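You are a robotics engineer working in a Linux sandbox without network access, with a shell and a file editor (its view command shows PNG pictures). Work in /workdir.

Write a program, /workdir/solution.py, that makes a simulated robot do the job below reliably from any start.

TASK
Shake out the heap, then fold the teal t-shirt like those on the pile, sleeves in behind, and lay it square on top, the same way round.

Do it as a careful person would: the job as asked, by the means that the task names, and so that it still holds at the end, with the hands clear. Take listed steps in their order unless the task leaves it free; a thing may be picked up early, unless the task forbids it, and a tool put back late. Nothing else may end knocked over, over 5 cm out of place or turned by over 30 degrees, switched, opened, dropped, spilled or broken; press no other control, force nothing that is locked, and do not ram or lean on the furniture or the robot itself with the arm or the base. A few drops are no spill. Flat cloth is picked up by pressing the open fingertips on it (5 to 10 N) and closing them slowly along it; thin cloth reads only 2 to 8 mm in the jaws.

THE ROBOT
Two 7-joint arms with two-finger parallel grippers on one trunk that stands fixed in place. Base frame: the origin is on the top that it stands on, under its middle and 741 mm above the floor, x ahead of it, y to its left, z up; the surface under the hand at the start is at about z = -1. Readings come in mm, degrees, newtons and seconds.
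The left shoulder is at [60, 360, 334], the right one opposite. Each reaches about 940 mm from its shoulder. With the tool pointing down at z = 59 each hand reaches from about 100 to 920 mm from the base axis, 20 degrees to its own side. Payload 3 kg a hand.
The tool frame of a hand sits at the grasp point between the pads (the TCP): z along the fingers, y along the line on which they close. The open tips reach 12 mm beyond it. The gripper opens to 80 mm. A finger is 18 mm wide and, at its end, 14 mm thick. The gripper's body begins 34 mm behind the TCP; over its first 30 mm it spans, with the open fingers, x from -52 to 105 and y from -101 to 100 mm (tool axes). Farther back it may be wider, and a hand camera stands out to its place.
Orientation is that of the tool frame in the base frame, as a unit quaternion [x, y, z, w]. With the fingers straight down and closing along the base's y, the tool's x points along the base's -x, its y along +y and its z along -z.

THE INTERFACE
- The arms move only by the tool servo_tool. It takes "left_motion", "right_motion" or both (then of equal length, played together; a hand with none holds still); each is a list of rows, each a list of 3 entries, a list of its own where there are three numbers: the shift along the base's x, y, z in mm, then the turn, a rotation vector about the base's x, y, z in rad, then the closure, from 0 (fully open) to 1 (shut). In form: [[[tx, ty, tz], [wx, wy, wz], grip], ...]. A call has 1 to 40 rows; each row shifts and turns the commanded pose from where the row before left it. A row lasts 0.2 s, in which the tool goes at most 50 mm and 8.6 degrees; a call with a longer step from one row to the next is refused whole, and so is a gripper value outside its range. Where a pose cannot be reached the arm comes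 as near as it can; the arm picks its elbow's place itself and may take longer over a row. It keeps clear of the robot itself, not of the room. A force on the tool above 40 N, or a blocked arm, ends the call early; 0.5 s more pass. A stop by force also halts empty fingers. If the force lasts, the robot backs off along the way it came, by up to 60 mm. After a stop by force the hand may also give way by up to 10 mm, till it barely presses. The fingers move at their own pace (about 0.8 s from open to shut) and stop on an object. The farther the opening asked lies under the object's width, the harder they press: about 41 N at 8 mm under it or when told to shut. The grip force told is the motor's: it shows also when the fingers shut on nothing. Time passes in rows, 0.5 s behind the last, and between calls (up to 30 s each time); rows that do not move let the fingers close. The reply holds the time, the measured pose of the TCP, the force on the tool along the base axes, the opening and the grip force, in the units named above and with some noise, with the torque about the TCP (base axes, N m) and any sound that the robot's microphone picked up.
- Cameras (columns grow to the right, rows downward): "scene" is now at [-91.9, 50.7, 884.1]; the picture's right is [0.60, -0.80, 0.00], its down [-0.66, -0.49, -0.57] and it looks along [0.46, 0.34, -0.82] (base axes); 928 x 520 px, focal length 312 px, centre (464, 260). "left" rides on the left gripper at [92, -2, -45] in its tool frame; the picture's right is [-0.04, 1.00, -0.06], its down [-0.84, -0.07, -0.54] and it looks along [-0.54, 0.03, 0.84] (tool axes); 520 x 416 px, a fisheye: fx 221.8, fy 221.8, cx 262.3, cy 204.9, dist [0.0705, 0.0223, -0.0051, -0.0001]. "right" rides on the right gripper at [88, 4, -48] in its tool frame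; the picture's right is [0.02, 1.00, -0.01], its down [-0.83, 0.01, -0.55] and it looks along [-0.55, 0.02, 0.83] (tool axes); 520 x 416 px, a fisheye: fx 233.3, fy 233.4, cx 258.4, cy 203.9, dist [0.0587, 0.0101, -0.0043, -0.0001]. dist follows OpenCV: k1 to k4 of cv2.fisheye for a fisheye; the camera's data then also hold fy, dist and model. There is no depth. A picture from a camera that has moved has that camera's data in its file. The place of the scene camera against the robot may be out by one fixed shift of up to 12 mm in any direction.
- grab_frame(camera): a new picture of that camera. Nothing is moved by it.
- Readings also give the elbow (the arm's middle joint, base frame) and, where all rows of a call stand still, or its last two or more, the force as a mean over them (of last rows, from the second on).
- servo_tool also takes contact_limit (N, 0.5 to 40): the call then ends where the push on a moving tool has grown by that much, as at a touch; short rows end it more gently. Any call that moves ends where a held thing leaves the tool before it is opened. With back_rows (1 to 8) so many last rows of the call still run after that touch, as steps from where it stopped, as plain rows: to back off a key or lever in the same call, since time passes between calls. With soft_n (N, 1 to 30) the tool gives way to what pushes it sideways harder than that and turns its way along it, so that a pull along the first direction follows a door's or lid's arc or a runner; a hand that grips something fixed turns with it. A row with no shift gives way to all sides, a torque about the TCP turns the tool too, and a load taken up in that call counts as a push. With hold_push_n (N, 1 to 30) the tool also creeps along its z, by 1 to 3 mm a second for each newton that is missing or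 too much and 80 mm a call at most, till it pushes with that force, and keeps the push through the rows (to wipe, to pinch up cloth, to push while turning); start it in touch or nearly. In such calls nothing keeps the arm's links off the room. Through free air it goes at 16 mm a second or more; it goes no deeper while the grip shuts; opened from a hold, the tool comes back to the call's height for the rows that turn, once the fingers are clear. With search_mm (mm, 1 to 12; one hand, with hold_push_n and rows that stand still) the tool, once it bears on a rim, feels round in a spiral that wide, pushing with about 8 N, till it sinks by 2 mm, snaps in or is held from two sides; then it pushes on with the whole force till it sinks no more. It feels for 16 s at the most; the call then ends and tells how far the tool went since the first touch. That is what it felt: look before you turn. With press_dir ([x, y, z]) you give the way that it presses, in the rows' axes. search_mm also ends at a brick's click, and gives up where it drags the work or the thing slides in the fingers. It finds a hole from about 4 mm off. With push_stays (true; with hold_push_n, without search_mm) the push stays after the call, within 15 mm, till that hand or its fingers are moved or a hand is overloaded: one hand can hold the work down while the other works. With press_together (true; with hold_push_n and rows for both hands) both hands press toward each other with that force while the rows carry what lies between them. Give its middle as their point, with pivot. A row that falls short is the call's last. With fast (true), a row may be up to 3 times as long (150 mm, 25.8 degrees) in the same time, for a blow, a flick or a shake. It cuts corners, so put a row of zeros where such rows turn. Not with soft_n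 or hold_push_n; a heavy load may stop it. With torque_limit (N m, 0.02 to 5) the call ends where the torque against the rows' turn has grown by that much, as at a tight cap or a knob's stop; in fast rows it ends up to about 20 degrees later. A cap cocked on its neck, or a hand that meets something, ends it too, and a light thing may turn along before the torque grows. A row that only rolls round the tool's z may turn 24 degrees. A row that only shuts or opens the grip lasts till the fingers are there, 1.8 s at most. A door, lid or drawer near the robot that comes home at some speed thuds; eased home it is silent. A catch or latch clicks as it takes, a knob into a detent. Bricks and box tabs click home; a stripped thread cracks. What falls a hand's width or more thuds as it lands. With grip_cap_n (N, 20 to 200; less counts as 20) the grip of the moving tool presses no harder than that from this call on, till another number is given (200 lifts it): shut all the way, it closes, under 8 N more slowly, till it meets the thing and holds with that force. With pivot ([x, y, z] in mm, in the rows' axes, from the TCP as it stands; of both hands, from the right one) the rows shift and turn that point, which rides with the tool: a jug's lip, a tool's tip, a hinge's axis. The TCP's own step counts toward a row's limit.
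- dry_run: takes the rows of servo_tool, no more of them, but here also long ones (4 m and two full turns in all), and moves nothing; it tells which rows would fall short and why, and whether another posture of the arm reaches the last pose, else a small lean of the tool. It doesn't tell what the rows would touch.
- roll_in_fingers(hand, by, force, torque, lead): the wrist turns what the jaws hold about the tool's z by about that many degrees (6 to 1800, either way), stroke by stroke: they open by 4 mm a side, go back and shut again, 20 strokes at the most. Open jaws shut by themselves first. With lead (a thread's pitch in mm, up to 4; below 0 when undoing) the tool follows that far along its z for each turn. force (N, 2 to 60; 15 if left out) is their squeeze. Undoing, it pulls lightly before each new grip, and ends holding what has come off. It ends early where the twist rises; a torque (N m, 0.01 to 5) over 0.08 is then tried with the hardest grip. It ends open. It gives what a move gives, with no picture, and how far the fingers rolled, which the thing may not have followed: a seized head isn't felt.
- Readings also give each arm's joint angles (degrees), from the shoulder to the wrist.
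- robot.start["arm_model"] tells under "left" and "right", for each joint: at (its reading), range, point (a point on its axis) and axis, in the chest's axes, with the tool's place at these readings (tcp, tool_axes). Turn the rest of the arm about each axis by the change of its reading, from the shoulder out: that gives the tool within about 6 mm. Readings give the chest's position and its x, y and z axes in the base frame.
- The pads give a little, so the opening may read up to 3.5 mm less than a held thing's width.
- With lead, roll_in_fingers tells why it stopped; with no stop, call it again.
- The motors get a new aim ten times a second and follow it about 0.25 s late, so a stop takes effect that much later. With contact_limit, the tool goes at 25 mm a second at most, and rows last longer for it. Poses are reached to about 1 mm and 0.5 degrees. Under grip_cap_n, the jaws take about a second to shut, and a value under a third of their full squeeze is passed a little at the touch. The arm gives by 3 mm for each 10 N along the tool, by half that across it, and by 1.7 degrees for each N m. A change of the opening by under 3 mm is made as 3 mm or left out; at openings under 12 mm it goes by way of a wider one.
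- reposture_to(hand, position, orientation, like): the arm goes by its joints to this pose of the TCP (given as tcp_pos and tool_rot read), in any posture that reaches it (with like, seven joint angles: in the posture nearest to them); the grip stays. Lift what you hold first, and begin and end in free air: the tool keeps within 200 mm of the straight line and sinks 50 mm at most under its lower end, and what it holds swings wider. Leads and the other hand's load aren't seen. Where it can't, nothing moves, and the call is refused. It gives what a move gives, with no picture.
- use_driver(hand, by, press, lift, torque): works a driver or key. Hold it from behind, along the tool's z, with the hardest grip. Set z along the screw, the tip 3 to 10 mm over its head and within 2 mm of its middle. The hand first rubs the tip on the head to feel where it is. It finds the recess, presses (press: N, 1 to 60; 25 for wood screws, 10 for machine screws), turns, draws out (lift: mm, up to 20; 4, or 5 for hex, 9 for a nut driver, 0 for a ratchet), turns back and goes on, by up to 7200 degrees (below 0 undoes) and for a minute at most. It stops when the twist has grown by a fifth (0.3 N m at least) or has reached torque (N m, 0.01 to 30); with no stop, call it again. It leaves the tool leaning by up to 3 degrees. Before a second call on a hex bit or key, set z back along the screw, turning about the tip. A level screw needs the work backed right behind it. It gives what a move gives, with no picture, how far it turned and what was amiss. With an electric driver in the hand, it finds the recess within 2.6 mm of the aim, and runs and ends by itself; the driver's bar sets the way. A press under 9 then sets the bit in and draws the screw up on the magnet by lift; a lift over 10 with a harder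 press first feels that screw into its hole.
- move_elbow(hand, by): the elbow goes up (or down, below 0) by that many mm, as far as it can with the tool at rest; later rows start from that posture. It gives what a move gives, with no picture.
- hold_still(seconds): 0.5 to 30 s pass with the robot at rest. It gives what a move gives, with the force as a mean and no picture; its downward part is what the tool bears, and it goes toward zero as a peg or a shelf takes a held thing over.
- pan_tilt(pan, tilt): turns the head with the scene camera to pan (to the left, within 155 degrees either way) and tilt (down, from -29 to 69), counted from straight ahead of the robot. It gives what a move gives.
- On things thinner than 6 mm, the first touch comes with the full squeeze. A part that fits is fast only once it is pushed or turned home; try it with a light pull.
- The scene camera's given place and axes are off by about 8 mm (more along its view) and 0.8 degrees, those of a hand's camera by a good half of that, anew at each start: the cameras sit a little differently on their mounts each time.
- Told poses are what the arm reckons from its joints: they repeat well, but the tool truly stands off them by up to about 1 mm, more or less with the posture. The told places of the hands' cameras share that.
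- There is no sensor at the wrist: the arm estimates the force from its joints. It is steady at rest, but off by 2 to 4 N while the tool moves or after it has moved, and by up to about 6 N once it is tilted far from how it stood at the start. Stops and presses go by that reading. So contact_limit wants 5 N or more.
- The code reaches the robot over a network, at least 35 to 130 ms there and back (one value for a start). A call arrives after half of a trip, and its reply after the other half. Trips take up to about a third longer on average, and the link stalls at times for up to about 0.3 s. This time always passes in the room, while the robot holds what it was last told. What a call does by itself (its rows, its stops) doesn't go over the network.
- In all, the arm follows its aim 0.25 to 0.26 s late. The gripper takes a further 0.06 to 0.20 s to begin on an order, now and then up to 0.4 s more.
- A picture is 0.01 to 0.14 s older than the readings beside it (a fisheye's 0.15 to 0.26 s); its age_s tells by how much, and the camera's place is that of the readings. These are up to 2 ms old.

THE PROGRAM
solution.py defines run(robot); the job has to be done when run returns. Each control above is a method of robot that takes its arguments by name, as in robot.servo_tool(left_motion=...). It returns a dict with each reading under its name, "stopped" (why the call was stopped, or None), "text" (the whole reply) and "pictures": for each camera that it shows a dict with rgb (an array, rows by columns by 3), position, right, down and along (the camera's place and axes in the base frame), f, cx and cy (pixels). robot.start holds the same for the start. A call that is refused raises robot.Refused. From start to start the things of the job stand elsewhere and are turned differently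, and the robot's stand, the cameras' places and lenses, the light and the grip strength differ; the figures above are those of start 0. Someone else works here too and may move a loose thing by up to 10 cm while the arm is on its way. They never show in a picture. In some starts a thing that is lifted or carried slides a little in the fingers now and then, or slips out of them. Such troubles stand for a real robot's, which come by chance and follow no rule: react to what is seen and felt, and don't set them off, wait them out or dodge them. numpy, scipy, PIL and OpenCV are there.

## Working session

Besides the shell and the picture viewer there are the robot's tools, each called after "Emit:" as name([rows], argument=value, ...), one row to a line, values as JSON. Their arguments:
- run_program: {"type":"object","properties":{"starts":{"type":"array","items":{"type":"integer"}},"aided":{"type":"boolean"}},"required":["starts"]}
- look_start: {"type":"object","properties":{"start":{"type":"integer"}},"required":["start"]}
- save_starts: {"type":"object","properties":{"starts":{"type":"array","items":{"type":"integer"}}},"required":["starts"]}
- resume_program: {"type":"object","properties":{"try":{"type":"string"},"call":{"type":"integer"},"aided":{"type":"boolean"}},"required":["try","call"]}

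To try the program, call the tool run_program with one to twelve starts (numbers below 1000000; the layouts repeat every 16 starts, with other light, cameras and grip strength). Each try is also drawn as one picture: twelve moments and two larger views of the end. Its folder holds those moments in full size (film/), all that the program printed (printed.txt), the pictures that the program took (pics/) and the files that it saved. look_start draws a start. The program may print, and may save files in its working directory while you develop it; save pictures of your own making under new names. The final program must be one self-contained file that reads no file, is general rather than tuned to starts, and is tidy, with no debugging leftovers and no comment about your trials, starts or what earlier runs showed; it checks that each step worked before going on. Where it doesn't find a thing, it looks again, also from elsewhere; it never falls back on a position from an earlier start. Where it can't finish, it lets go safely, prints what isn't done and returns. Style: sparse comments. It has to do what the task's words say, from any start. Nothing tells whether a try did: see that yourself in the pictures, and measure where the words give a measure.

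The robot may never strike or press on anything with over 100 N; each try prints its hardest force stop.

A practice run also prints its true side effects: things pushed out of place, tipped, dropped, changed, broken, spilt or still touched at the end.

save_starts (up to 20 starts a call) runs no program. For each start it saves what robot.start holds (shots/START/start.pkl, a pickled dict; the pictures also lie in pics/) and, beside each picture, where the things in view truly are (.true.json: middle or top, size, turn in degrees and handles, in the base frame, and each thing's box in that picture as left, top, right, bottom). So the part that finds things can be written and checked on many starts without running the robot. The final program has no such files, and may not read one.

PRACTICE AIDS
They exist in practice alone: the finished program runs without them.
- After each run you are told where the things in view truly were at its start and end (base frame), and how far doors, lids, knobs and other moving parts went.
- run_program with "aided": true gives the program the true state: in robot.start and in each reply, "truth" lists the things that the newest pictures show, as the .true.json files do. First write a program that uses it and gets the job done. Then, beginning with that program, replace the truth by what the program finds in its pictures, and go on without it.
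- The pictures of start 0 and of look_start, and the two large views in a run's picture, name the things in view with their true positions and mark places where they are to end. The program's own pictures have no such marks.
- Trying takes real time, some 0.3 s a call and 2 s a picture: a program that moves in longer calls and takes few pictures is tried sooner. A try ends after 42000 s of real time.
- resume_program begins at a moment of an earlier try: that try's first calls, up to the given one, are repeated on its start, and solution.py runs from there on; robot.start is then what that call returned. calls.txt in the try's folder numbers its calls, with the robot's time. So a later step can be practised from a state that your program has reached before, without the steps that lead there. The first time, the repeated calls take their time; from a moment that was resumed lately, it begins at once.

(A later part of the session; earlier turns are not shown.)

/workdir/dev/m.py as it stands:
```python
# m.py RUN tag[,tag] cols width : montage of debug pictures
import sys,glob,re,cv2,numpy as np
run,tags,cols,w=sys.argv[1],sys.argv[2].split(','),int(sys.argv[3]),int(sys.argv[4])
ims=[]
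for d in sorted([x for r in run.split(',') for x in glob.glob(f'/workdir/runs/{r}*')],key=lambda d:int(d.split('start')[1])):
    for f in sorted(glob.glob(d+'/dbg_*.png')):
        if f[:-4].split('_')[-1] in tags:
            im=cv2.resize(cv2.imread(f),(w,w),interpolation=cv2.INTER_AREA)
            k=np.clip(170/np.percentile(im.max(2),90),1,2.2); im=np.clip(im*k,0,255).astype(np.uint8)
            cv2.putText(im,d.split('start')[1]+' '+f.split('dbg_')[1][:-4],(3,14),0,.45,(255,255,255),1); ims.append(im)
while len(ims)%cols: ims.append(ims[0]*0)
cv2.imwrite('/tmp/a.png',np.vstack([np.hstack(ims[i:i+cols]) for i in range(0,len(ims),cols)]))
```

Emit:
run_program(starts=[0,2,3,5,6,7,8,9,10,11,13,16], aided=true)

```text
start 0: the program ran to its end; ended at 244 s after 100 calls; force stops 0; side effects: none; picture: runs/057_start0/film.png
truly, at the start (base frame, mm): teal t-shirt middle [365.0, 460.0, 31.0], its own corners (two of the hem, then the upper outer ends) [[289.0, 437.0, 0.0], [357.0, 462.0, 0.0], [436.0, 376.0, 0.0], [294.0, 522.0, 0.0]], the middle of its top edge [451.0, 458.0, 4.0], 21% lying open; centre cap middle [239.0, 645.0, 18.0], turned 101.0 degrees; clock movement middle [296.0, 733.0, 31.0], turned -79.0 degrees; hour hand middle [192.0, 622.0, 16.0], turned -169.0 degrees; hour marker middle [158.0, 558.0, 15.0], turned 101.0 degrees; dial nut middle [227.0, 704.0, 16.0], turned 101.0 degrees; quarter marker middle [150.0, 598.0, 15.0], turned 101.0 degrees; clock parts board middle [214.0, 671.0, 8.0], turned -79.0 degrees; yellow towel middle [488.0, -278.0, 23.0], its own corners [[384.0, -259.0, 21.0], [464.0, -347.0, 0.0], [582.0, -244.0, 0.0], [415.0, -225.0, 0.0]], 19% lying open; hour marker middle [143.0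, 637.0, 15.0], turned 101.0 degrees; hour marker middle [117.0, 550.0, 15.0], turned 101.0 degrees
truly, at the end (base frame, mm): teal t-shirt middle [-91.0, 624.0, 49.0], its own corners (two of the hem, then the upper outer ends) [[-73.0, 630.0, 56.0], [-39.0, 623.0, 50.0], [-113.0, 709.0, 42.0], [-76.0, 605.0, 51.0]], the middle of its top edge [13.0, 657.0, 41.0], 20% lying open; folded teal t-shirt middle [-76.0, 630.0, 26.0]; folded teal t-shirt middle [-73.0, 637.0, 8.0]; quarter marker middle [86.0, 708.0, 15.0], turned 101.0 degrees; hour marker middle [79.0, 747.0, 15.0], turned 101.0 degrees; hour marker middle [94.0, 668.0, 15.0], turned 101.0 degrees; hour marker middle [101.0, 629.0, 15.0], turned 101.0 degrees; quarter marker middle [109.0, 590.0, 15.0], turned 101.0 degrees; quarter marker middle [128.0, 715.0, 15.0], turned 101.0 degrees; yellow towel middle [488.0, -278.0, 23.0], its own corners [[384.0, -259.0, 21.0], [464.0, -347.0, 0.0], [582.0, -244.0, 0.0], [415.0, -225.0, 0.0]], 19% lying open; hour marker middle [120.0, 755.0, 15.0], turned 101.0 degrees; hour marker middle [135.0, 676.0, 15.0], turned 101.0 degrees; hour marker middle [143.0, 637.0, 15.0], turned 101.0 degrees; hour marker middle [117.0, 550.0, 15.0], turned 101.0 degrees; quarter marker middle [150.0, 598.0, 15.0], turned 101.0 degrees; minute hand middle [171.0, 733.0, 16.0], turned -169.0 degrees

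start 2: the program ran to its end; ended at 170 s after 72 calls; force stops 0; side effects: none; picture: runs/057_start2/film.png
truly, at the start (base frame, mm): teal t-shirt middle [291.0, 349.0, 30.0], its own corners (two of the hem, then the upper outer ends) [[216.0, 376.0, 0.0], [286.0, 356.0, 0.0], [298.0, 239.0, -1.0], [271.0, 442.0, -1.0]], the middle of its top edge [359.0, 296.0, 3.0], 21% lying open; centre cap middle [288.0, 632.0, 17.0], turned 90.0 degrees; clock movement middle [361.0, 707.0, 30.0], turned -90.0 degrees; hour hand middle [238.0, 618.0, 15.0], turned 180.0 degrees; dial nut middle [288.0, 692.0, 16.0], turned 90.0 degrees; hour marker middle [191.0, 562.0, 14.0], turned 90.0 degrees; quarter marker middle [192.0, 602.0, 14.0], turned 90.0 degrees; clock parts board middle [268.0, 662.0, 7.0], turned -90.0 degrees; hour marker middle [192.0, 642.0, 14.0], turned 90.0 degrees; rubber washer middle [288.0, 752.0, 14.0], turned 90.0 degrees; hour marker middle [149.0, 563.0, 14.0], turned 90.0 degrees; hour marker middle [192.0, 682.0, 14.0], turned 90.0 degrees; quarter marker middle [150.0, 603.0, 14.0], turned 90.0 degrees
truly, at the end (base frame, mm): teal t-shirt middle [285.0, 32.0, 4.0], its own corners (two of the hem, then the upper outer ends) [[214.0, 302.0, 0.0], [383.0, 72.0, 10.0], [239.0, -193.0, 4.0], [462.0, 120.0, 6.0]], the middle of its top edge [359.0, -113.0, 0.0], 56% lying open; yellow towel middle [354.0, -322.0, 22.0], its own corners [[256.0, -284.0, 20.0], [317.0, -385.0, -1.0], [453.0, -306.0, -1.0], [293.0, -256.0, -1.0]], 19% lying open; hour marker middle [191.0, 562.0, 14.0], turned 90.0 degrees; hour marker middle [149.0, 563.0, 14.0], turned 90.0 degrees; quarter marker middle [192.0, 602.0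, 14.0], turned 90.0 degrees; quarter marker middle [150.0, 603.0, 14.0], turned 90.0 degrees; hour hand middle [238.0, 618.0, 15.0], turned 180.0 degrees; centre cap middle [288.0, 632.0, 17.0], turned 90.0 degrees; hour marker middle [192.0, 642.0, 14.0], turned 90.0 degrees; hour marker middle [150.0, 643.0, 14.0], turned 90.0 degrees; clock parts board middle [268.0, 662.0, 7.0], turned -90.0 degrees; hour marker middle [192.0, 682.0, 14.0], turned 90.0 degrees; hour marker middle [150.0, 683.0, 14.0], turned 90.0 degrees; dial nut middle [288.0, 692.0, 16.0], turned 90.0 degrees
Not done: the hem did not come free

start 3: the program ran to its end; ended at 185 s after 75 calls; force stops 0; side effects: none; picture: runs/057_start3/film.png
truly, at the start (base frame, mm): teal t-shirt middle [516.0, 381.0, 27.0], its own corners (two of the hem, then the upper outer ends) [[438.0, 365.0, -3.0], [509.0, 383.0, -3.0], [579.0, 290.0, -4.0], [451.0, 449.0, -4.0]], the middle of its top edge [602.0, 370.0, 0.0], 21% lying open; hour marker middle [348.0, 582.0, 11.0], turned 92.0 degrees; quarter marker middle [347.0, 622.0, 11.0], turned 92.0 degrees; hour marker middle [306.0, 581.0, 11.0], turned 92.0 degrees; hour hand middle [392.0, 639.0, 12.0], turned -178.0 degrees; centre cap middle [442.0, 655.0, 14.0], turned 92.0 degrees; quarter marker middle [305.0, 621.0, 11.0], turned 92.0 degrees; hour marker middle [346.0, 662.0, 11.0], turned 92.0 degrees; hour marker middle [304.0, 661.0, 11.0], turned 92.0 degrees; clock parts board middle [421.0, 684.0, 4.0], turned -88.0 degrees; hour marker middle [345.0, 702.0, 11.0], turned 92.0 degrees; dial nut middle [440.0, 715.0, 13.0], turned 92.0 degrees; hour marker middle [303.0, 701.0, 11.0], turned 92.0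 degrees; quarter marker middle [343.0, 742.0, 11.0], turned 92.0 degrees; clock movement middle [513.0, 732.0, 27.0], turned -88.0 degrees; quarter marker middle [301.0, 741.0, 11.0], turned 92.0 degrees
truly, at the end (base frame, mm): teal t-shirt middle [275.0, 46.0, 4.0], its own corners (two of the hem, then the upper outer ends) [[290.0, 52.0, 28.0], [211.0, -204.0, 4.0], [407.0, 26.0, 2.0], [401.0, 235.0, -1.0]], the middle of its top edge [231.0, 201.0, 3.0], 42% lying open; yellow towel middle [449.0, -322.0, 20.0], its own corners [[353.0, -278.0, 17.0], [408.0, -383.0, -4.0], [548.0, -312.0, -4.0], [392.0, -252.0, -4.0]], 19% lying open; hour marker middle [306.0, 581.0, 11.0], turned 92.0 degrees; hour marker middle [348.0, 582.0, 11.0], turned 92.0 degrees; quarter marker middle [305.0, 621.0, 11.0], turned 92.0 degrees; quarter marker middle [347.0, 622.0, 11.0], turned 92.0 degrees; folded teal t-shirt middle [128.0, 649.0, 25.0]; hour marker middle [304.0, 661.0, 11.0], turned 92.0 degrees; folded teal t-shirt middle [134.0, 655.0, 5.0]; hour marker middle [346.0, 662.0, 11.0], turned 92.0 degrees; hour hand middle [392.0, 639.0, 12.0], turned -178.0 degrees
Not done: the hem did not come free

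start 5: the program ran to its end; ended at 231 s after 95 calls; force stops 0; side effects: none; picture: runs/057_start5/film.png
truly, at the start (base frame, mm): teal t-shirt middle [483.0, 270.0, 25.0], its own corners (two of the hem, then the upper outer ends) [[409.0, 297.0, -5.0], [478.0, 276.0, -5.0], [489.0, 160.0, -5.0], [463.0, 362.0, -5.0]], the middle of its top edge [551.0, 216.0, -1.0], 20% lying open; hour marker middle [347.0, 450.0, 9.0], turned 83.0 degrees; hour marker middle [305.0, 455.0, 9.0], turned 83.0 degrees; quarter marker middle [351.0, 490.0, 9.0], turned 83.0 degrees; quarter marker middle [310.0, 495.0, 9.0], turned 83.0 degrees; hour marker middle [356.0, 529.0, 9.0], turned 83.0 degrees; hour hand middle [399.0, 499.0, 11.0], turned 173.0 degrees; hour marker middle [315.0, 534.0, 9.0], turned 83.0 degrees; centre cap middle [450.0, 508.0, 12.0], turned 83.0 degrees; hour marker middle [361.0, 569.0, 9.0], turned 83.0 degrees; hour marker middle [319.0, 574.0, 9.0], turned 83.0 degrees; clock parts board middle [434.0, 540.0, 2.0], turned -97.0 degrees; quarter marker middle [366.0, 609.0, 9.0], turned 83.0 degrees; dial nut middle [458.0, 567.0, 11.0], turned 83.0 degrees; quarter marker middle [324.0, 614.0, 9.0], turned 83.0 degrees; folded teal t-shirt middle [145.0, 555.0, 23.0]
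truly, at the end (base frame, mm): teal t-shirt middle [142.0, 554.0, 46.0], its own corners (two of the hem, then the upper outer ends) [[216.0, 603.0, 41.0], [220.0, 525.0, 48.0], [159.0, 606.0, 26.0], [157.0, 507.0, 54.0]], the middle of its top edge [257.0, 542.0, 39.0], 25% lying open; folded teal t-shirt middle [145.0, 555.0, 21.0]; folded teal t-shirt middle [151.0, 561.0, 3.0]; hour marker middle [319.0, 574.0, 9.0], turned 83.0 degrees; quarter marker middle [324.0, 614.0, 9.0], turned 83.0 degrees; hour marker middle [315.0, 534.0, 9.0], turned 83.0 degrees; hour marker middle [329.0, 653.0, 9.0], turned 83.0 degrees; quarter marker middle [310.0, 495.0, 9.0], turned 83.0 degrees; hour marker middle [361.0, 569.0, 9.0], turned 83.0 degrees; quarter marker middle [366.0, 609.0, 9.0], turned 83.0 degrees; hour marker middle [356.0, 529.0, 9.0], turned 83.0 degrees; hour marker middle [371.0, 648.0, 9.0], turned 83.0 degrees; hour marker middle [305.0, 455.0, 9.0], turned 83.0 degrees; quarter marker middle [351.0, 490.0, 9.0], turned 83.0 degrees; hour marker middle [347.0, 450.0, 9.0], turned 83.0 degrees; yellow towel middle [403.0, -448.0, 18.0], its own corners [[310.0, -398.0, 15.0], [359.0, -506.0, -6.0], [503.0, -444.0, -6.0], [350.0, -375.0, -6.0]], 19% lying open

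start 6: the program ran to its end; ended at 179 s after 76 calls; force stops 0; side effects: none; picture: runs/057_start6/film.png
truly, at the start (base frame, mm): teal t-shirt middle [467.0, 244.0, 26.0], its own corners (two of the hem, then the upper outer ends) [[388.0, 254.0, -5.0], [461.0, 248.0, -5.0], [497.0, 137.0, -5.0], [428.0, 330.0, -5.0]], the middle of its top edge [545.0, 205.0, -1.0], 21% lying open; centre cap middle [418.0, 514.0, 13.0], turned 86.0 degrees; hour hand middle [367.0, 503.0, 11.0], turned 176.0 degrees; quarter marker middle [320.0, 491.0, 10.0], turned 86.0 degrees; hour marker middle [323.0, 531.0, 10.0], turned 86.0 degrees; hour marker middle [318.0, 451.0, 10.0], turned 86.0 degrees; dial nut middle [422.0, 574.0, 11.0], turned 86.0 degrees; hour marker middle [326.0, 570.0, 10.0], turned 86.0 degrees; clock parts board middle [400.0, 546.0, 3.0], turned -94.0 degrees; quarter marker middle [279.0, 493.0, 10.0], turned 86.0 degrees; hour marker middle [281.0, 533.0, 10.0], turned 86.0 degrees; hour marker middle [276.0, 453.0, 10.0], turned 86.0 degrees; quarter marker middle [328.0, 610.0, 10.0], turned 86.0 degrees; hour marker middle [284.0, 573.0, 10.0], turned 86.0 degrees; minute hand middle [375.0, 616.0, 11.0], turned 176.0 degrees; clock movement middle [496.0, 584.0, 26.0], turned -94.0 degrees
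truly, at the end (base frame, mm): teal t-shirt middle [375.0, 44.0, 14.0], its own corners (two of the hem, then the upper outer ends) [[336.0, 14.0, 4.0], [333.0, 94.0, 16.0], [353.0, 72.0, 24.0], [368.0, 18.0, 13.0]], the middle of its top edge [265.0, 49.0, -4.0], 19% lying open; hour marker middle [318.0, 451.0, 10.0], turned 86.0 degrees; quarter marker middle [320.0, 491.0, 10.0], turned 86.0 degrees; hour marker middle [276.0, 453.0, 10.0], turned 86.0 degrees; hour hand middle [367.0, 503.0, 11.0], turned 176.0 degrees; quarter marker middle [279.0, 493.0, 10.0], turned 86.0 degrees; centre cap middle [418.0, 514.0, 13.0], turned 86.0 degrees; hour marker middle [323.0, 531.0, 10.0], turned 86.0 degrees; hour marker middle [281.0, 533.0, 10.0], turned 86.0 degrees; hour marker middle [326.0, 570.0, 10.0], turned 86.0 degrees; clock parts board middle [400.0, 546.0, 3.0], turned -94.0 degrees; hour marker middle [284.0, 573.0, 10.0], turned 86.0 degrees; dial nut middle [422.0, 574.0, 11.0], turned 86.0 degrees; quarter marker middle [328.0, 610.0, 10.0], turned 86.0 degrees; quarter marker middle [286.0, 613.0, 10.0], turned 86.0 degrees; minute hand middle [375.0, 616.0, 11.0], turned 176.0 degrees
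Not done: the sides did not fold square

start 7: the program ran to its end; ended at 233 s after 100 calls; force stops 0; side effects: none; picture: runs/057_start7/film.png
truly, at the start (base frame, mm): teal t-shirt middle [375.0, 449.0, 28.0], its own corners (two of the hem, then the upper outer ends) [[299.0, 426.0, -2.0], [368.0, 451.0, -2.0], [446.0, 365.0, -3.0], [304.0, 511.0, -3.0]], the middle of its top edge [462.0, 447.0, 2.0], 21% lying open; hour marker middle [212.0, 636.0, 12.0], turned 96.0 degrees; hour marker middle [170.0, 632.0, 12.0], turned 96.0 degrees; quarter marker middle [208.0, 676.0, 12.0], turned 96.0 degrees; centre cap middle [300.0, 717.0, 15.0], turned 96.0 degrees; hour hand middle [252.0, 697.0, 13.0], turned -174.0 degrees; quarter marker middle [166.0, 671.0, 12.0], turned 96.0 degrees; hour marker middle [203.0, 716.0, 12.0], turned 96.0 degrees; hour marker middle [162.0, 711.0, 12.0], turned 96.0 degrees; clock parts board middle [277.0, 744.0, 5.0], turned -84.0 degrees; dial nut middle [293.0, 776.0, 14.0], turned 96.0 degrees; hour marker middle [199.0, 755.0, 12.0], turned 96.0 degrees
truly, at the end (base frame, mm): teal t-shirt middle [-17.0, 688.0, 50.0], its own corners (two of the hem, then the upper outer ends) [[39.0, 735.0, 51.0], [22.0, 679.0, 51.0], [-6.0, 764.0, 35.0], [22.0, 676.0, 53.0]], the middle of its top edge [106.0, 687.0, 39.0], 26% lying open; folded teal t-shirt middle [-9.0, 684.0, 25.0]; hour marker middle [157.0, 751.0, 12.0], turned 96.0 degrees; quarter marker middle [153.0, 791.0, 12.0], turned 96.0 degrees; hour marker middle [162.0, 711.0, 12.0], turned 96.0 degrees; hour marker middle [148.0, 830.0, 12.0], turned 96.0 degrees; quarter marker middle [166.0, 671.0, 12.0], turned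 96.0 degrees; hour marker middle [170.0, 632.0, 12.0], turned 96.0 degrees; hour marker middle [199.0, 755.0, 12.0], turned 96.0 degrees; quarter marker middle [194.0, 795.0, 12.0], turned 96.0 degrees; hour marker middle [203.0, 716.0, 12.0], turned 96.0 degrees; hour marker middle [190.0, 835.0, 12.0], turned 96.0 degrees; quarter marker middle [208.0, 676.0, 12.0], turned 96.0 degrees; yellow towel middle [477.0, -225.0, 18.0], its own corners [[373.0, -199.0, 15.0], [447.0, -290.0, -3.0], [572.0, -197.0, -3.0], [408.0, -165.0, -3.0]], 19% lying open; hour marker middle [212.0, 636.0, 12.0], turned 96.0 degrees; minute hand middle [239.0, 809.0, 13.0], turned -174.0 degrees

start 8: the program ran to its end; ended at 124 s after 50 calls; force stops 0; side effects: none; picture: runs/057_start8/film.png
truly, at the start (base frame, mm): teal t-shirt middle [411.0, 272.0, 23.0], its own corners (two of the hem, then the upper outer ends) [[337.0, 302.0, -7.0], [406.0, 279.0, -7.0], [413.0, 162.0, -7.0], [393.0, 365.0, -7.0]], the middle of its top edge [477.0, 216.0, -3.0], 21% lying open; centre cap middle [364.0, 552.0, 10.0], turned 81.0 degrees; dial nut middle [373.0, 611.0, 9.0], turned 81.0 degrees; clock movement middle [448.0, 615.0, 23.0], turned -99.0 degrees; hour hand middle [312.0, 545.0, 9.0], turned 171.0 degrees; rubber washer middle [382.0, 670.0, 8.0], turned 81.0 degrees; clock parts board middle [349.0, 584.0, 0.0], turned -99.0 degrees; hour marker middle [271.0, 576.0, 7.0], turned 81.0 degrees; minute hand middle [330.0, 657.0, 9.0], turned 171.0 degrees; hour marker middle [277.0, 616.0, 7.0], turned 81.0 degrees; quarter marker middle [264.0, 537.0, 7.0], turned 81.0 degrees; quarter marker middle [283.0, 656.0, 7.0], turned 81.0 degrees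; hour marker middle [258.0, 497.0, 7.0], turned 81.0 degrees; hour marker middle [229.0, 583.0, 7.0], turned 81.0 degrees; hour marker middle [289.0, 695.0, 7.0], turned 81.0 degrees; hour marker middle [235.0, 623.0, 7.0], turned 81.0 degrees
truly, at the end (base frame, mm): teal t-shirt middle [318.0, 44.0, 0.0], its own corners (two of the hem, then the upper outer ends) [[484.0, 198.0, 2.0], [480.0, -74.0, -7.0], [242.0, -177.0, -7.0], [241.0, 234.0, 9.0]], the middle of its top edge [353.0, 39.0, -2.0], 61% lying open; hour marker middle [258.0, 497.0, 7.0], turned 81.0 degrees; hour marker middle [217.0, 504.0, 7.0], turned 81.0 degrees; quarter marker middle [264.0, 537.0, 7.0], turned 81.0 degrees; quarter marker middle [223.0, 543.0, 7.0], turned 81.0 degrees; hour hand middle [312.0, 545.0, 9.0], turned 171.0 degrees; hour marker middle [271.0, 576.0, 7.0], turned 81.0 degrees; hour marker middle [229.0, 583.0, 7.0], turned 81.0 degrees; centre cap middle [364.0, 552.0, 10.0], turned 81.0 degrees; clock parts board middle [349.0, 584.0, 0.0], turned -99.0 degrees; hour marker middle [277.0, 616.0, 7.0], turned 81.0 degrees; hour marker middle [235.0, 623.0, 7.0], turned 81.0 degrees; yellow towel middle [285.0, -401.0, 16.0], its own corners [[194.0, -349.0, 13.0], [239.0, -458.0, -8.0], [385.0, -401.0, -8.0], [235.0, -327.0, -8.0]], 19% lying open; dial nut middle [373.0, 611.0, 9.0], turned 81.0 degrees; folded teal t-shirt middle [57.0, 630.0, 21.0]; quarter marker middle [283.0, 656.0, 7.0], turned 81.0 degrees
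Not done: the fingers closed on nothing

start 9: the program ran to its end; ended at 241 s after 94 calls; force stops 0; side effects: none; picture: runs/057_start9/film.png
truly, at the start (base frame, mm): teal t-shirt middle [447.0, 231.0, 32.0], its own corners (two of the hem, then the upper outer ends) [[370.0, 250.0, 1.0], [442.0, 237.0, 1.0], [465.0, 123.0, 1.0], [417.0, 321.0, 1.0]], the middle of its top edge [520.0, 185.0, 5.0], 20% lying open; dial nut middle [392.0, 553.0, 17.0], turned 82.0 degrees; centre cap middle [383.0, 494.0, 19.0], turned 82.0 degrees; minute hand middle [348.0, 599.0, 17.0], turned 172.0 degrees; rubber washer middle [401.0, 612.0, 16.0], turned 82.0 degrees; hour marker middle [295.0, 557.0, 16.0], turned 82.0 degrees; hour hand middle [332.0, 487.0, 17.0], turned 172.0 degrees; quarter marker middle [301.0, 597.0, 16.0], turned 82.0 degrees; hour marker middle [290.0, 518.0, 16.0], turned 82.0 degrees; clock parts board middle [368.0, 526.0, 9.0], turned -98.0 degrees; clock movement middle [466.0, 557.0, 32.0], turned -98.0 degrees; hour marker middle [307.0, 636.0, 16.0], turned 82.0 degrees; quarter marker middle [284.0, 478.0, 16.0], turned 82.0 degrees; hour marker middle [254.0, 563.0, 16.0], turned 82.0 degrees; quarter marker middle [260.0, 603.0, 16.0], turned 82.0 degrees; hour marker middle [248.0, 524.0, 16.0], turned 82.0 degrees
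truly, at the end (base frame, mm): teal t-shirt middle [52.0, 577.0, 49.0], its own corners (two of the hem, then the upper outer ends) [[136.0, 621.0, 48.0], [123.0, 552.0, 50.0], [91.0, 627.0, 34.0], [61.0, 520.0, 48.0]], the middle of its top edge [164.0, 552.0, 43.0], 26% lying open; folded teal t-shirt middle [74.0, 569.0, 27.0]; quarter marker middle [260.0, 603.0, 16.0], turned 82.0 degrees; hour marker middle [254.0, 563.0, 16.0], turned 82.0 degrees; hour marker middle [266.0, 643.0, 16.0], turned 82.0 degrees; hour marker middle [248.0, 524.0, 16.0], turned 82.0 degrees; quarter marker middle [242.0, 484.0, 16.0], turned 82.0 degrees; quarter marker middle [301.0, 597.0, 16.0], turned 82.0 degrees; hour marker middle [295.0, 557.0, 16.0], turned 82.0 degrees; hour marker middle [307.0, 636.0, 16.0], turned 82.0 degrees; hour marker middle [290.0, 518.0, 16.0], turned 82.0 degrees; hour marker middle [236.0, 445.0, 16.0], turned 82.0 degrees; yellow towel middle [313.0, -460.0, 24.0], its own corners [[221.0, -408.0, 22.0], [268.0, -517.0, 1.0], [413.0, -459.0, 1.0], [262.0, -386.0, 1.0]], 19% lying open; quarter marker middle [284.0, 478.0, 16.0], turned 82.0 degrees; hour marker middle [278.0, 439.0, 16.0], turned 82.0 degrees; minute hand middle [348.0, 599.0, 17.0], turned 172.0 degrees

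start 10: the program ran to its end; ended at 252 s after 102 calls; force stops 0; side effects: none; picture: runs/057_start10/film.png
truly, at the start (base frame, mm): teal t-shirt middle [331.0, 378.0, 22.0], its own corners (two of the hem, then the upper outer ends) [[256.0, 353.0, -9.0], [324.0, 380.0, -9.0], [404.0, 295.0, -9.0], [259.0, 438.0, -9.0]], the middle of its top edge [418.0, 378.0, -5.0], 21% lying open; centre cap middle [214.0, 629.0, 9.0], turned 99.0 degrees; clock movement middle [275.0, 714.0, 22.0], turned -81.0 degrees; dial nut middle [205.0, 688.0, 7.0], turned 99.0 degrees; clock parts board middle [190.0, 655.0, -1.0], turned -81.0 degrees
truly, at the end (base frame, mm): teal t-shirt middle [-95.0, 678.0, 46.0], its own corners (two of the hem, then the upper outer ends) [[-1.0, 732.0, 48.0], [-47.0, 713.0, 40.0], [-76.0, 712.0, 28.0], [-70.0, 672.0, 40.0]], the middle of its top edge [3.0, 676.0, 42.0], 17% lying open; folded teal t-shirt middle [-92.0, 652.0, 18.0]; folded teal t-shirt middle [-88.0, 660.0, -1.0]; hour marker middle [58.0, 737.0, 6.0], turned 99.0 degrees; quarter marker middle [64.0, 697.0, 6.0], turned 99.0 degrees; hour marker middle [70.0, 658.0, 6.0], turned 99.0 degrees; yellow towel middle [424.0, -305.0, 14.0], its own corners [[322.0, -281.0, 12.0], [398.0, -372.0, -9.0], [520.0, -274.0, -9.0], [354.0, -248.0, -9.0]], 19% lying open; hour marker middle [76.0, 618.0, 6.0], turned 99.0 degrees; hour marker middle [100.0, 743.0, 6.0], turned 99.0 degrees; quarter marker middle [106.0, 703.0, 6.0], turned 99.0 degrees; hour marker middle [112.0, 664.0, 6.0], turned 99.0 degrees; quarter marker middle [82.0, 579.0, 6.0], turned 99.0 degrees; hour marker middle [118.0, 624.0, 6.0], turned 99.0 degrees; hour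 marker middle [88.0, 539.0, 6.0], turned 99.0 degrees; minute hand middle [150.0, 719.0, 7.0], turned -171.0 degrees; quarter marker middle [124.0, 585.0, 6.0], turned 99.0 degrees

start 11: the program ran to its end; ended at 240 s after 99 calls; force stops 0; side effects: none; picture: runs/057_start11/film.png
truly, at the start (base frame, mm): teal t-shirt middle [338.0, 477.0, 23.0], its own corners (two of the hem, then the upper outer ends) [[262.0, 454.0, -7.0], [330.0, 479.0, -7.0], [409.0, 393.0, -8.0], [267.0, 539.0, -8.0]], the middle of its top edge [424.0, 475.0, -4.0], 20% lying open; centre cap middle [184.0, 664.0, 10.0], turned 103.0 degrees; hour marker middle [107.0, 574.0, 7.0], turned 103.0 degrees; hour hand middle [139.0, 639.0, 8.0], turned -167.0 degrees; quarter marker middle [98.0, 613.0, 7.0], turned 103.0 degrees; hour marker middle [66.0, 564.0, 7.0], turned 103.0 degrees; clock movement middle [238.0, 754.0, 23.0], turned -77.0 degrees; dial nut middle [170.0, 722.0, 9.0], turned 103.0 degrees; clock parts board middle [158.0, 689.0, 0.0], turned -77.0 degrees; hour marker middle [89.0, 651.0, 7.0], turned 103.0 degrees; quarter marker middle [57.0, 603.0, 7.0], turned 103.0 degrees; hour marker middle [48.0, 642.0, 7.0], turned 103.0 degrees; hour marker middle [79.0, 690.0, 7.0], turned 103.0 degrees; yellow towel middle [474.0, -248.0, 15.0], its own corners [[369.0, -233.0, 13.0], [453.0, -318.0, -8.0], [566.0, -209.0, -8.0], [399.0, -198.0, -8.0]], 19% lying open; rubber washer middle [156.0, 781.0, 7.0], turned 103.0 degrees; hour marker middle [38.0, 681.0, 7.0], turned 103.0 degrees
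truly, at the end (base frame, mm): teal t-shirt middle [-124.0, 653.0, 46.0], its own corners (two of the hem, then the upper outer ends) [[-74.0, 691.0, 56.0], [-86.0, 636.0, 44.0], [-107.0, 727.0, 31.0], [-89.0, 638.0, 45.0]], the middle of its top edge [-27.0, 615.0, 39.0], 21% lying open; folded teal t-shirt middle [-119.0, 640.0, 19.0]; folded teal t-shirt middle [-115.0, 648.0, 0.0]; quarter marker middle [29.0, 720.0, 7.0], turned 103.0 degrees; hour marker middle [20.0, 758.0, 7.0], turned 103.0 degrees; hour marker middle [38.0, 681.0, 7.0], turned 103.0 degrees; hour marker middle [48.0, 642.0, 7.0], turned 103.0 degrees; quarter marker middle [70.0, 729.0, 7.0], turned 103.0 degrees; quarter marker middle [57.0, 603.0, 7.0], turned 103.0 degrees; hour marker middle [61.0, 768.0, 7.0], turned 103.0 degrees; hour marker middle [79.0, 690.0, 7.0], turned 103.0 degrees; hour marker middle [89.0, 651.0, 7.0], turned 103.0 degrees; yellow towel middle [474.0, -248.0, 15.0], its own corners [[369.0, -233.0, 13.0], [453.0, -318.0, -8.0], [566.0, -209.0, -8.0], [399.0, -198.0, -8.0]], 19% lying open; hour marker middle [66.0, 564.0, 7.0], turned 103.0 degrees; quarter marker middle [98.0, 613.0, 7.0], turned 103.0 degrees; minute hand middle [113.0, 748.0, 8.0], turned -167.0 degrees

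start 13: the program ran to its end; ended at 239 s after 95 calls; force stops 0; side effects: none; picture: runs/057_start13/film.png
truly, at the start (base frame, mm): teal t-shirt middle [387.0, 326.0, 28.0], its own corners (two of the hem, then the upper outer ends) [[309.0, 343.0, -2.0], [381.0, 332.0, -2.0], [407.0, 218.0, -3.0], [355.0, 415.0, -3.0]], the middle of its top edge [461.0, 282.0, 1.0], 21% lying open; centre cap middle [366.0, 610.0, 15.0], turned 83.0 degrees; hour hand middle [314.0, 601.0, 13.0], turned 173.0 degrees; dial nut middle [373.0, 669.0, 14.0], turned 83.0 degrees; clock movement middle [447.0, 676.0, 28.0], turned -97.0 degrees; hour marker middle [262.0, 551.0, 12.0], turned 83.0 degrees; quarter marker middle [267.0, 591.0, 12.0], turned 83.0 degrees; clock parts board middle [349.0, 642.0, 5.0], turned -97.0 degrees; hour marker middle [272.0, 631.0, 12.0], turned 83.0 degrees; hour marker middle [221.0, 556.0, 12.0], turned 83.0 degrees; hour marker middle [276.0, 670.0, 12.0], turned 83.0 degrees; quarter marker middle [225.0, 596.0, 12.0], turned 83.0 degrees; rubber washer middle [380.0, 729.0, 12.0], turned 83.0 degrees; hour marker middle [230.0, 636.0, 12.0], turned 83.0 degrees; minute hand middle [327.0, 714.0, 13.0], turned 173.0 degrees; quarter marker middle [281.0, 710.0, 12.0], turned 83.0 degrees
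truly, at the end (base frame, mm): teal t-shirt middle [61.0, 644.0, 50.0], its own corners (two of the hem, then the upper outer ends) [[136.0, 685.0, 48.0], [105.0, 580.0, 61.0], [80.0, 687.0, 36.0], [105.0, 607.0, 42.0]], the middle of its top edge [168.0, 596.0, 44.0], 26% lying open; folded teal t-shirt middle [61.0, 629.0, 25.0]; hour marker middle [234.0, 675.0, 12.0], turned 83.0 degrees; hour marker middle [230.0, 636.0, 12.0], turned 83.0 degrees; quarter marker middle [239.0, 715.0, 12.0], turned 83.0 degrees; quarter marker middle [225.0, 596.0, 12.0], turned 83.0 degrees; hour marker middle [244.0, 755.0, 12.0], turned 83.0 degrees; hour marker middle [221.0, 556.0, 12.0], turned 83.0 degrees; yellow towel middle [325.0, -346.0, 21.0], its own corners [[233.0, -294.0, 21.0], [282.0, -404.0, -3.0], [425.0, -341.0, -3.0], [273.0, -271.0, -3.0]], 19% lying open; hour marker middle [276.0, 670.0, 12.0], turned 83.0 degrees; hour marker middle [272.0, 631.0, 12.0], turned 83.0 degrees; quarter marker middle [281.0, 710.0, 12.0], turned 83.0 degrees; quarter marker middle [267.0, 591.0, 12.0], turned 83.0 degrees; hour marker middle [285.0, 750.0, 12.0], turned 83.0 degrees; hour marker middle [262.0, 551.0, 12.0], turned 83.0 degrees; hour hand middle [314.0, 601.0, 13.0], turned 173.0 degrees

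start 16: the program ran to its end; ended at 234 s after 101 calls; force stops 0; side effects: none; picture: runs/057_start16/film.png
truly, at the start (base frame, mm): teal t-shirt middle [365.0, 460.0, 31.0], its own corners (two of the hem, then the upper outer ends) [[289.0, 437.0, 0.0], [357.0, 462.0, 0.0], [436.0, 376.0, 0.0], [294.0, 522.0, 0.0]], the middle of its top edge [451.0, 458.0, 4.0], 21% lying open; centre cap middle [239.0, 645.0, 18.0], turned 101.0 degrees; clock movement middle [296.0, 733.0, 31.0], turned -79.0 degrees; hour hand middle [192.0, 622.0, 16.0], turned -169.0 degrees; dial nut middle [227.0, 704.0, 16.0], turned 101.0 degrees; hour marker middle [158.0, 558.0, 15.0], turned 101.0 degrees; quarter marker middle [150.0, 598.0, 15.0], turned 101.0 degrees; clock parts board middle [214.0, 671.0, 8.0], turned -79.0 degrees; hour marker middle [143.0, 637.0, 15.0], turned 101.0 degrees; hour marker middle [117.0, 550.0, 15.0], turned 101.0 degrees; rubber washer middle [216.0, 763.0, 15.0], turned 101.0 degrees; quarter marker middle [109.0, 590.0, 15.0], turned 101.0 degrees; hour marker middle [135.0, 676.0, 15.0], turned 101.0 degrees; minute hand middle [171.0, 733.0, 16.0], turned -169.0 degrees; quarter marker middle [128.0, 715.0, 15.0], turned 101.0 degrees; hour marker middle [120.0, 755.0, 15.0], turned 101.0 degrees
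truly, at the end (base frame, mm): teal t-shirt middle [-85.0, 625.0, 52.0], its own corners (two of the hem, then the upper outer ends) [[-21.0, 719.0, 51.0], [-29.0, 633.0, 62.0], [-85.0, 685.0, 38.0], [-65.0, 578.0, 47.0]], the middle of its top edge [7.0, 681.0, 46.0], 25% lying open; folded teal t-shirt middle [-76.0, 629.0, 27.0]; folded teal t-shirt middle [-73.0, 637.0, 8.0]; quarter marker middle [86.0, 708.0, 15.0], turned 101.0 degrees; hour marker middle [79.0, 747.0, 15.0], turned 101.0 degrees; hour marker middle [94.0, 668.0, 15.0], turned 101.0 degrees; hour marker middle [101.0, 629.0, 15.0], turned 101.0 degrees; quarter marker middle [109.0, 590.0, 15.0], turned 101.0 degrees; quarter marker middle [128.0, 715.0, 15.0], turned 101.0 degrees; hour marker middle [120.0, 755.0, 15.0], turned 101.0 degrees; hour marker middle [135.0, 676.0, 15.0], turned 101.0 degrees; yellow towel middle [488.0, -278.0, 23.0], its own corners [[384.0, -259.0, 21.0], [464.0, -347.0, 0.0], [582.0, -244.0, 0.0], [415.0, -225.0, 0.0]], 19% lying open; hour marker middle [143.0, 637.0, 15.0], turned 101.0 degrees; hour marker middle [117.0, 550.0, 15.0], turned 101.0 degrees; quarter marker middle [150.0, 598.0, 15.0], turned 101.0 degrees; minute hand middle [171.0, 733.0, 16.0], turned -169.0 degrees
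```

```bash
cd /workdir && python3 dev/m.py 057 shirt,halved 8 240 && cp /tmp/a.png /tmp/b.png && python3 dev/m.py 057 packet,laid,pulled 6 300
```

```text
(no output)
```

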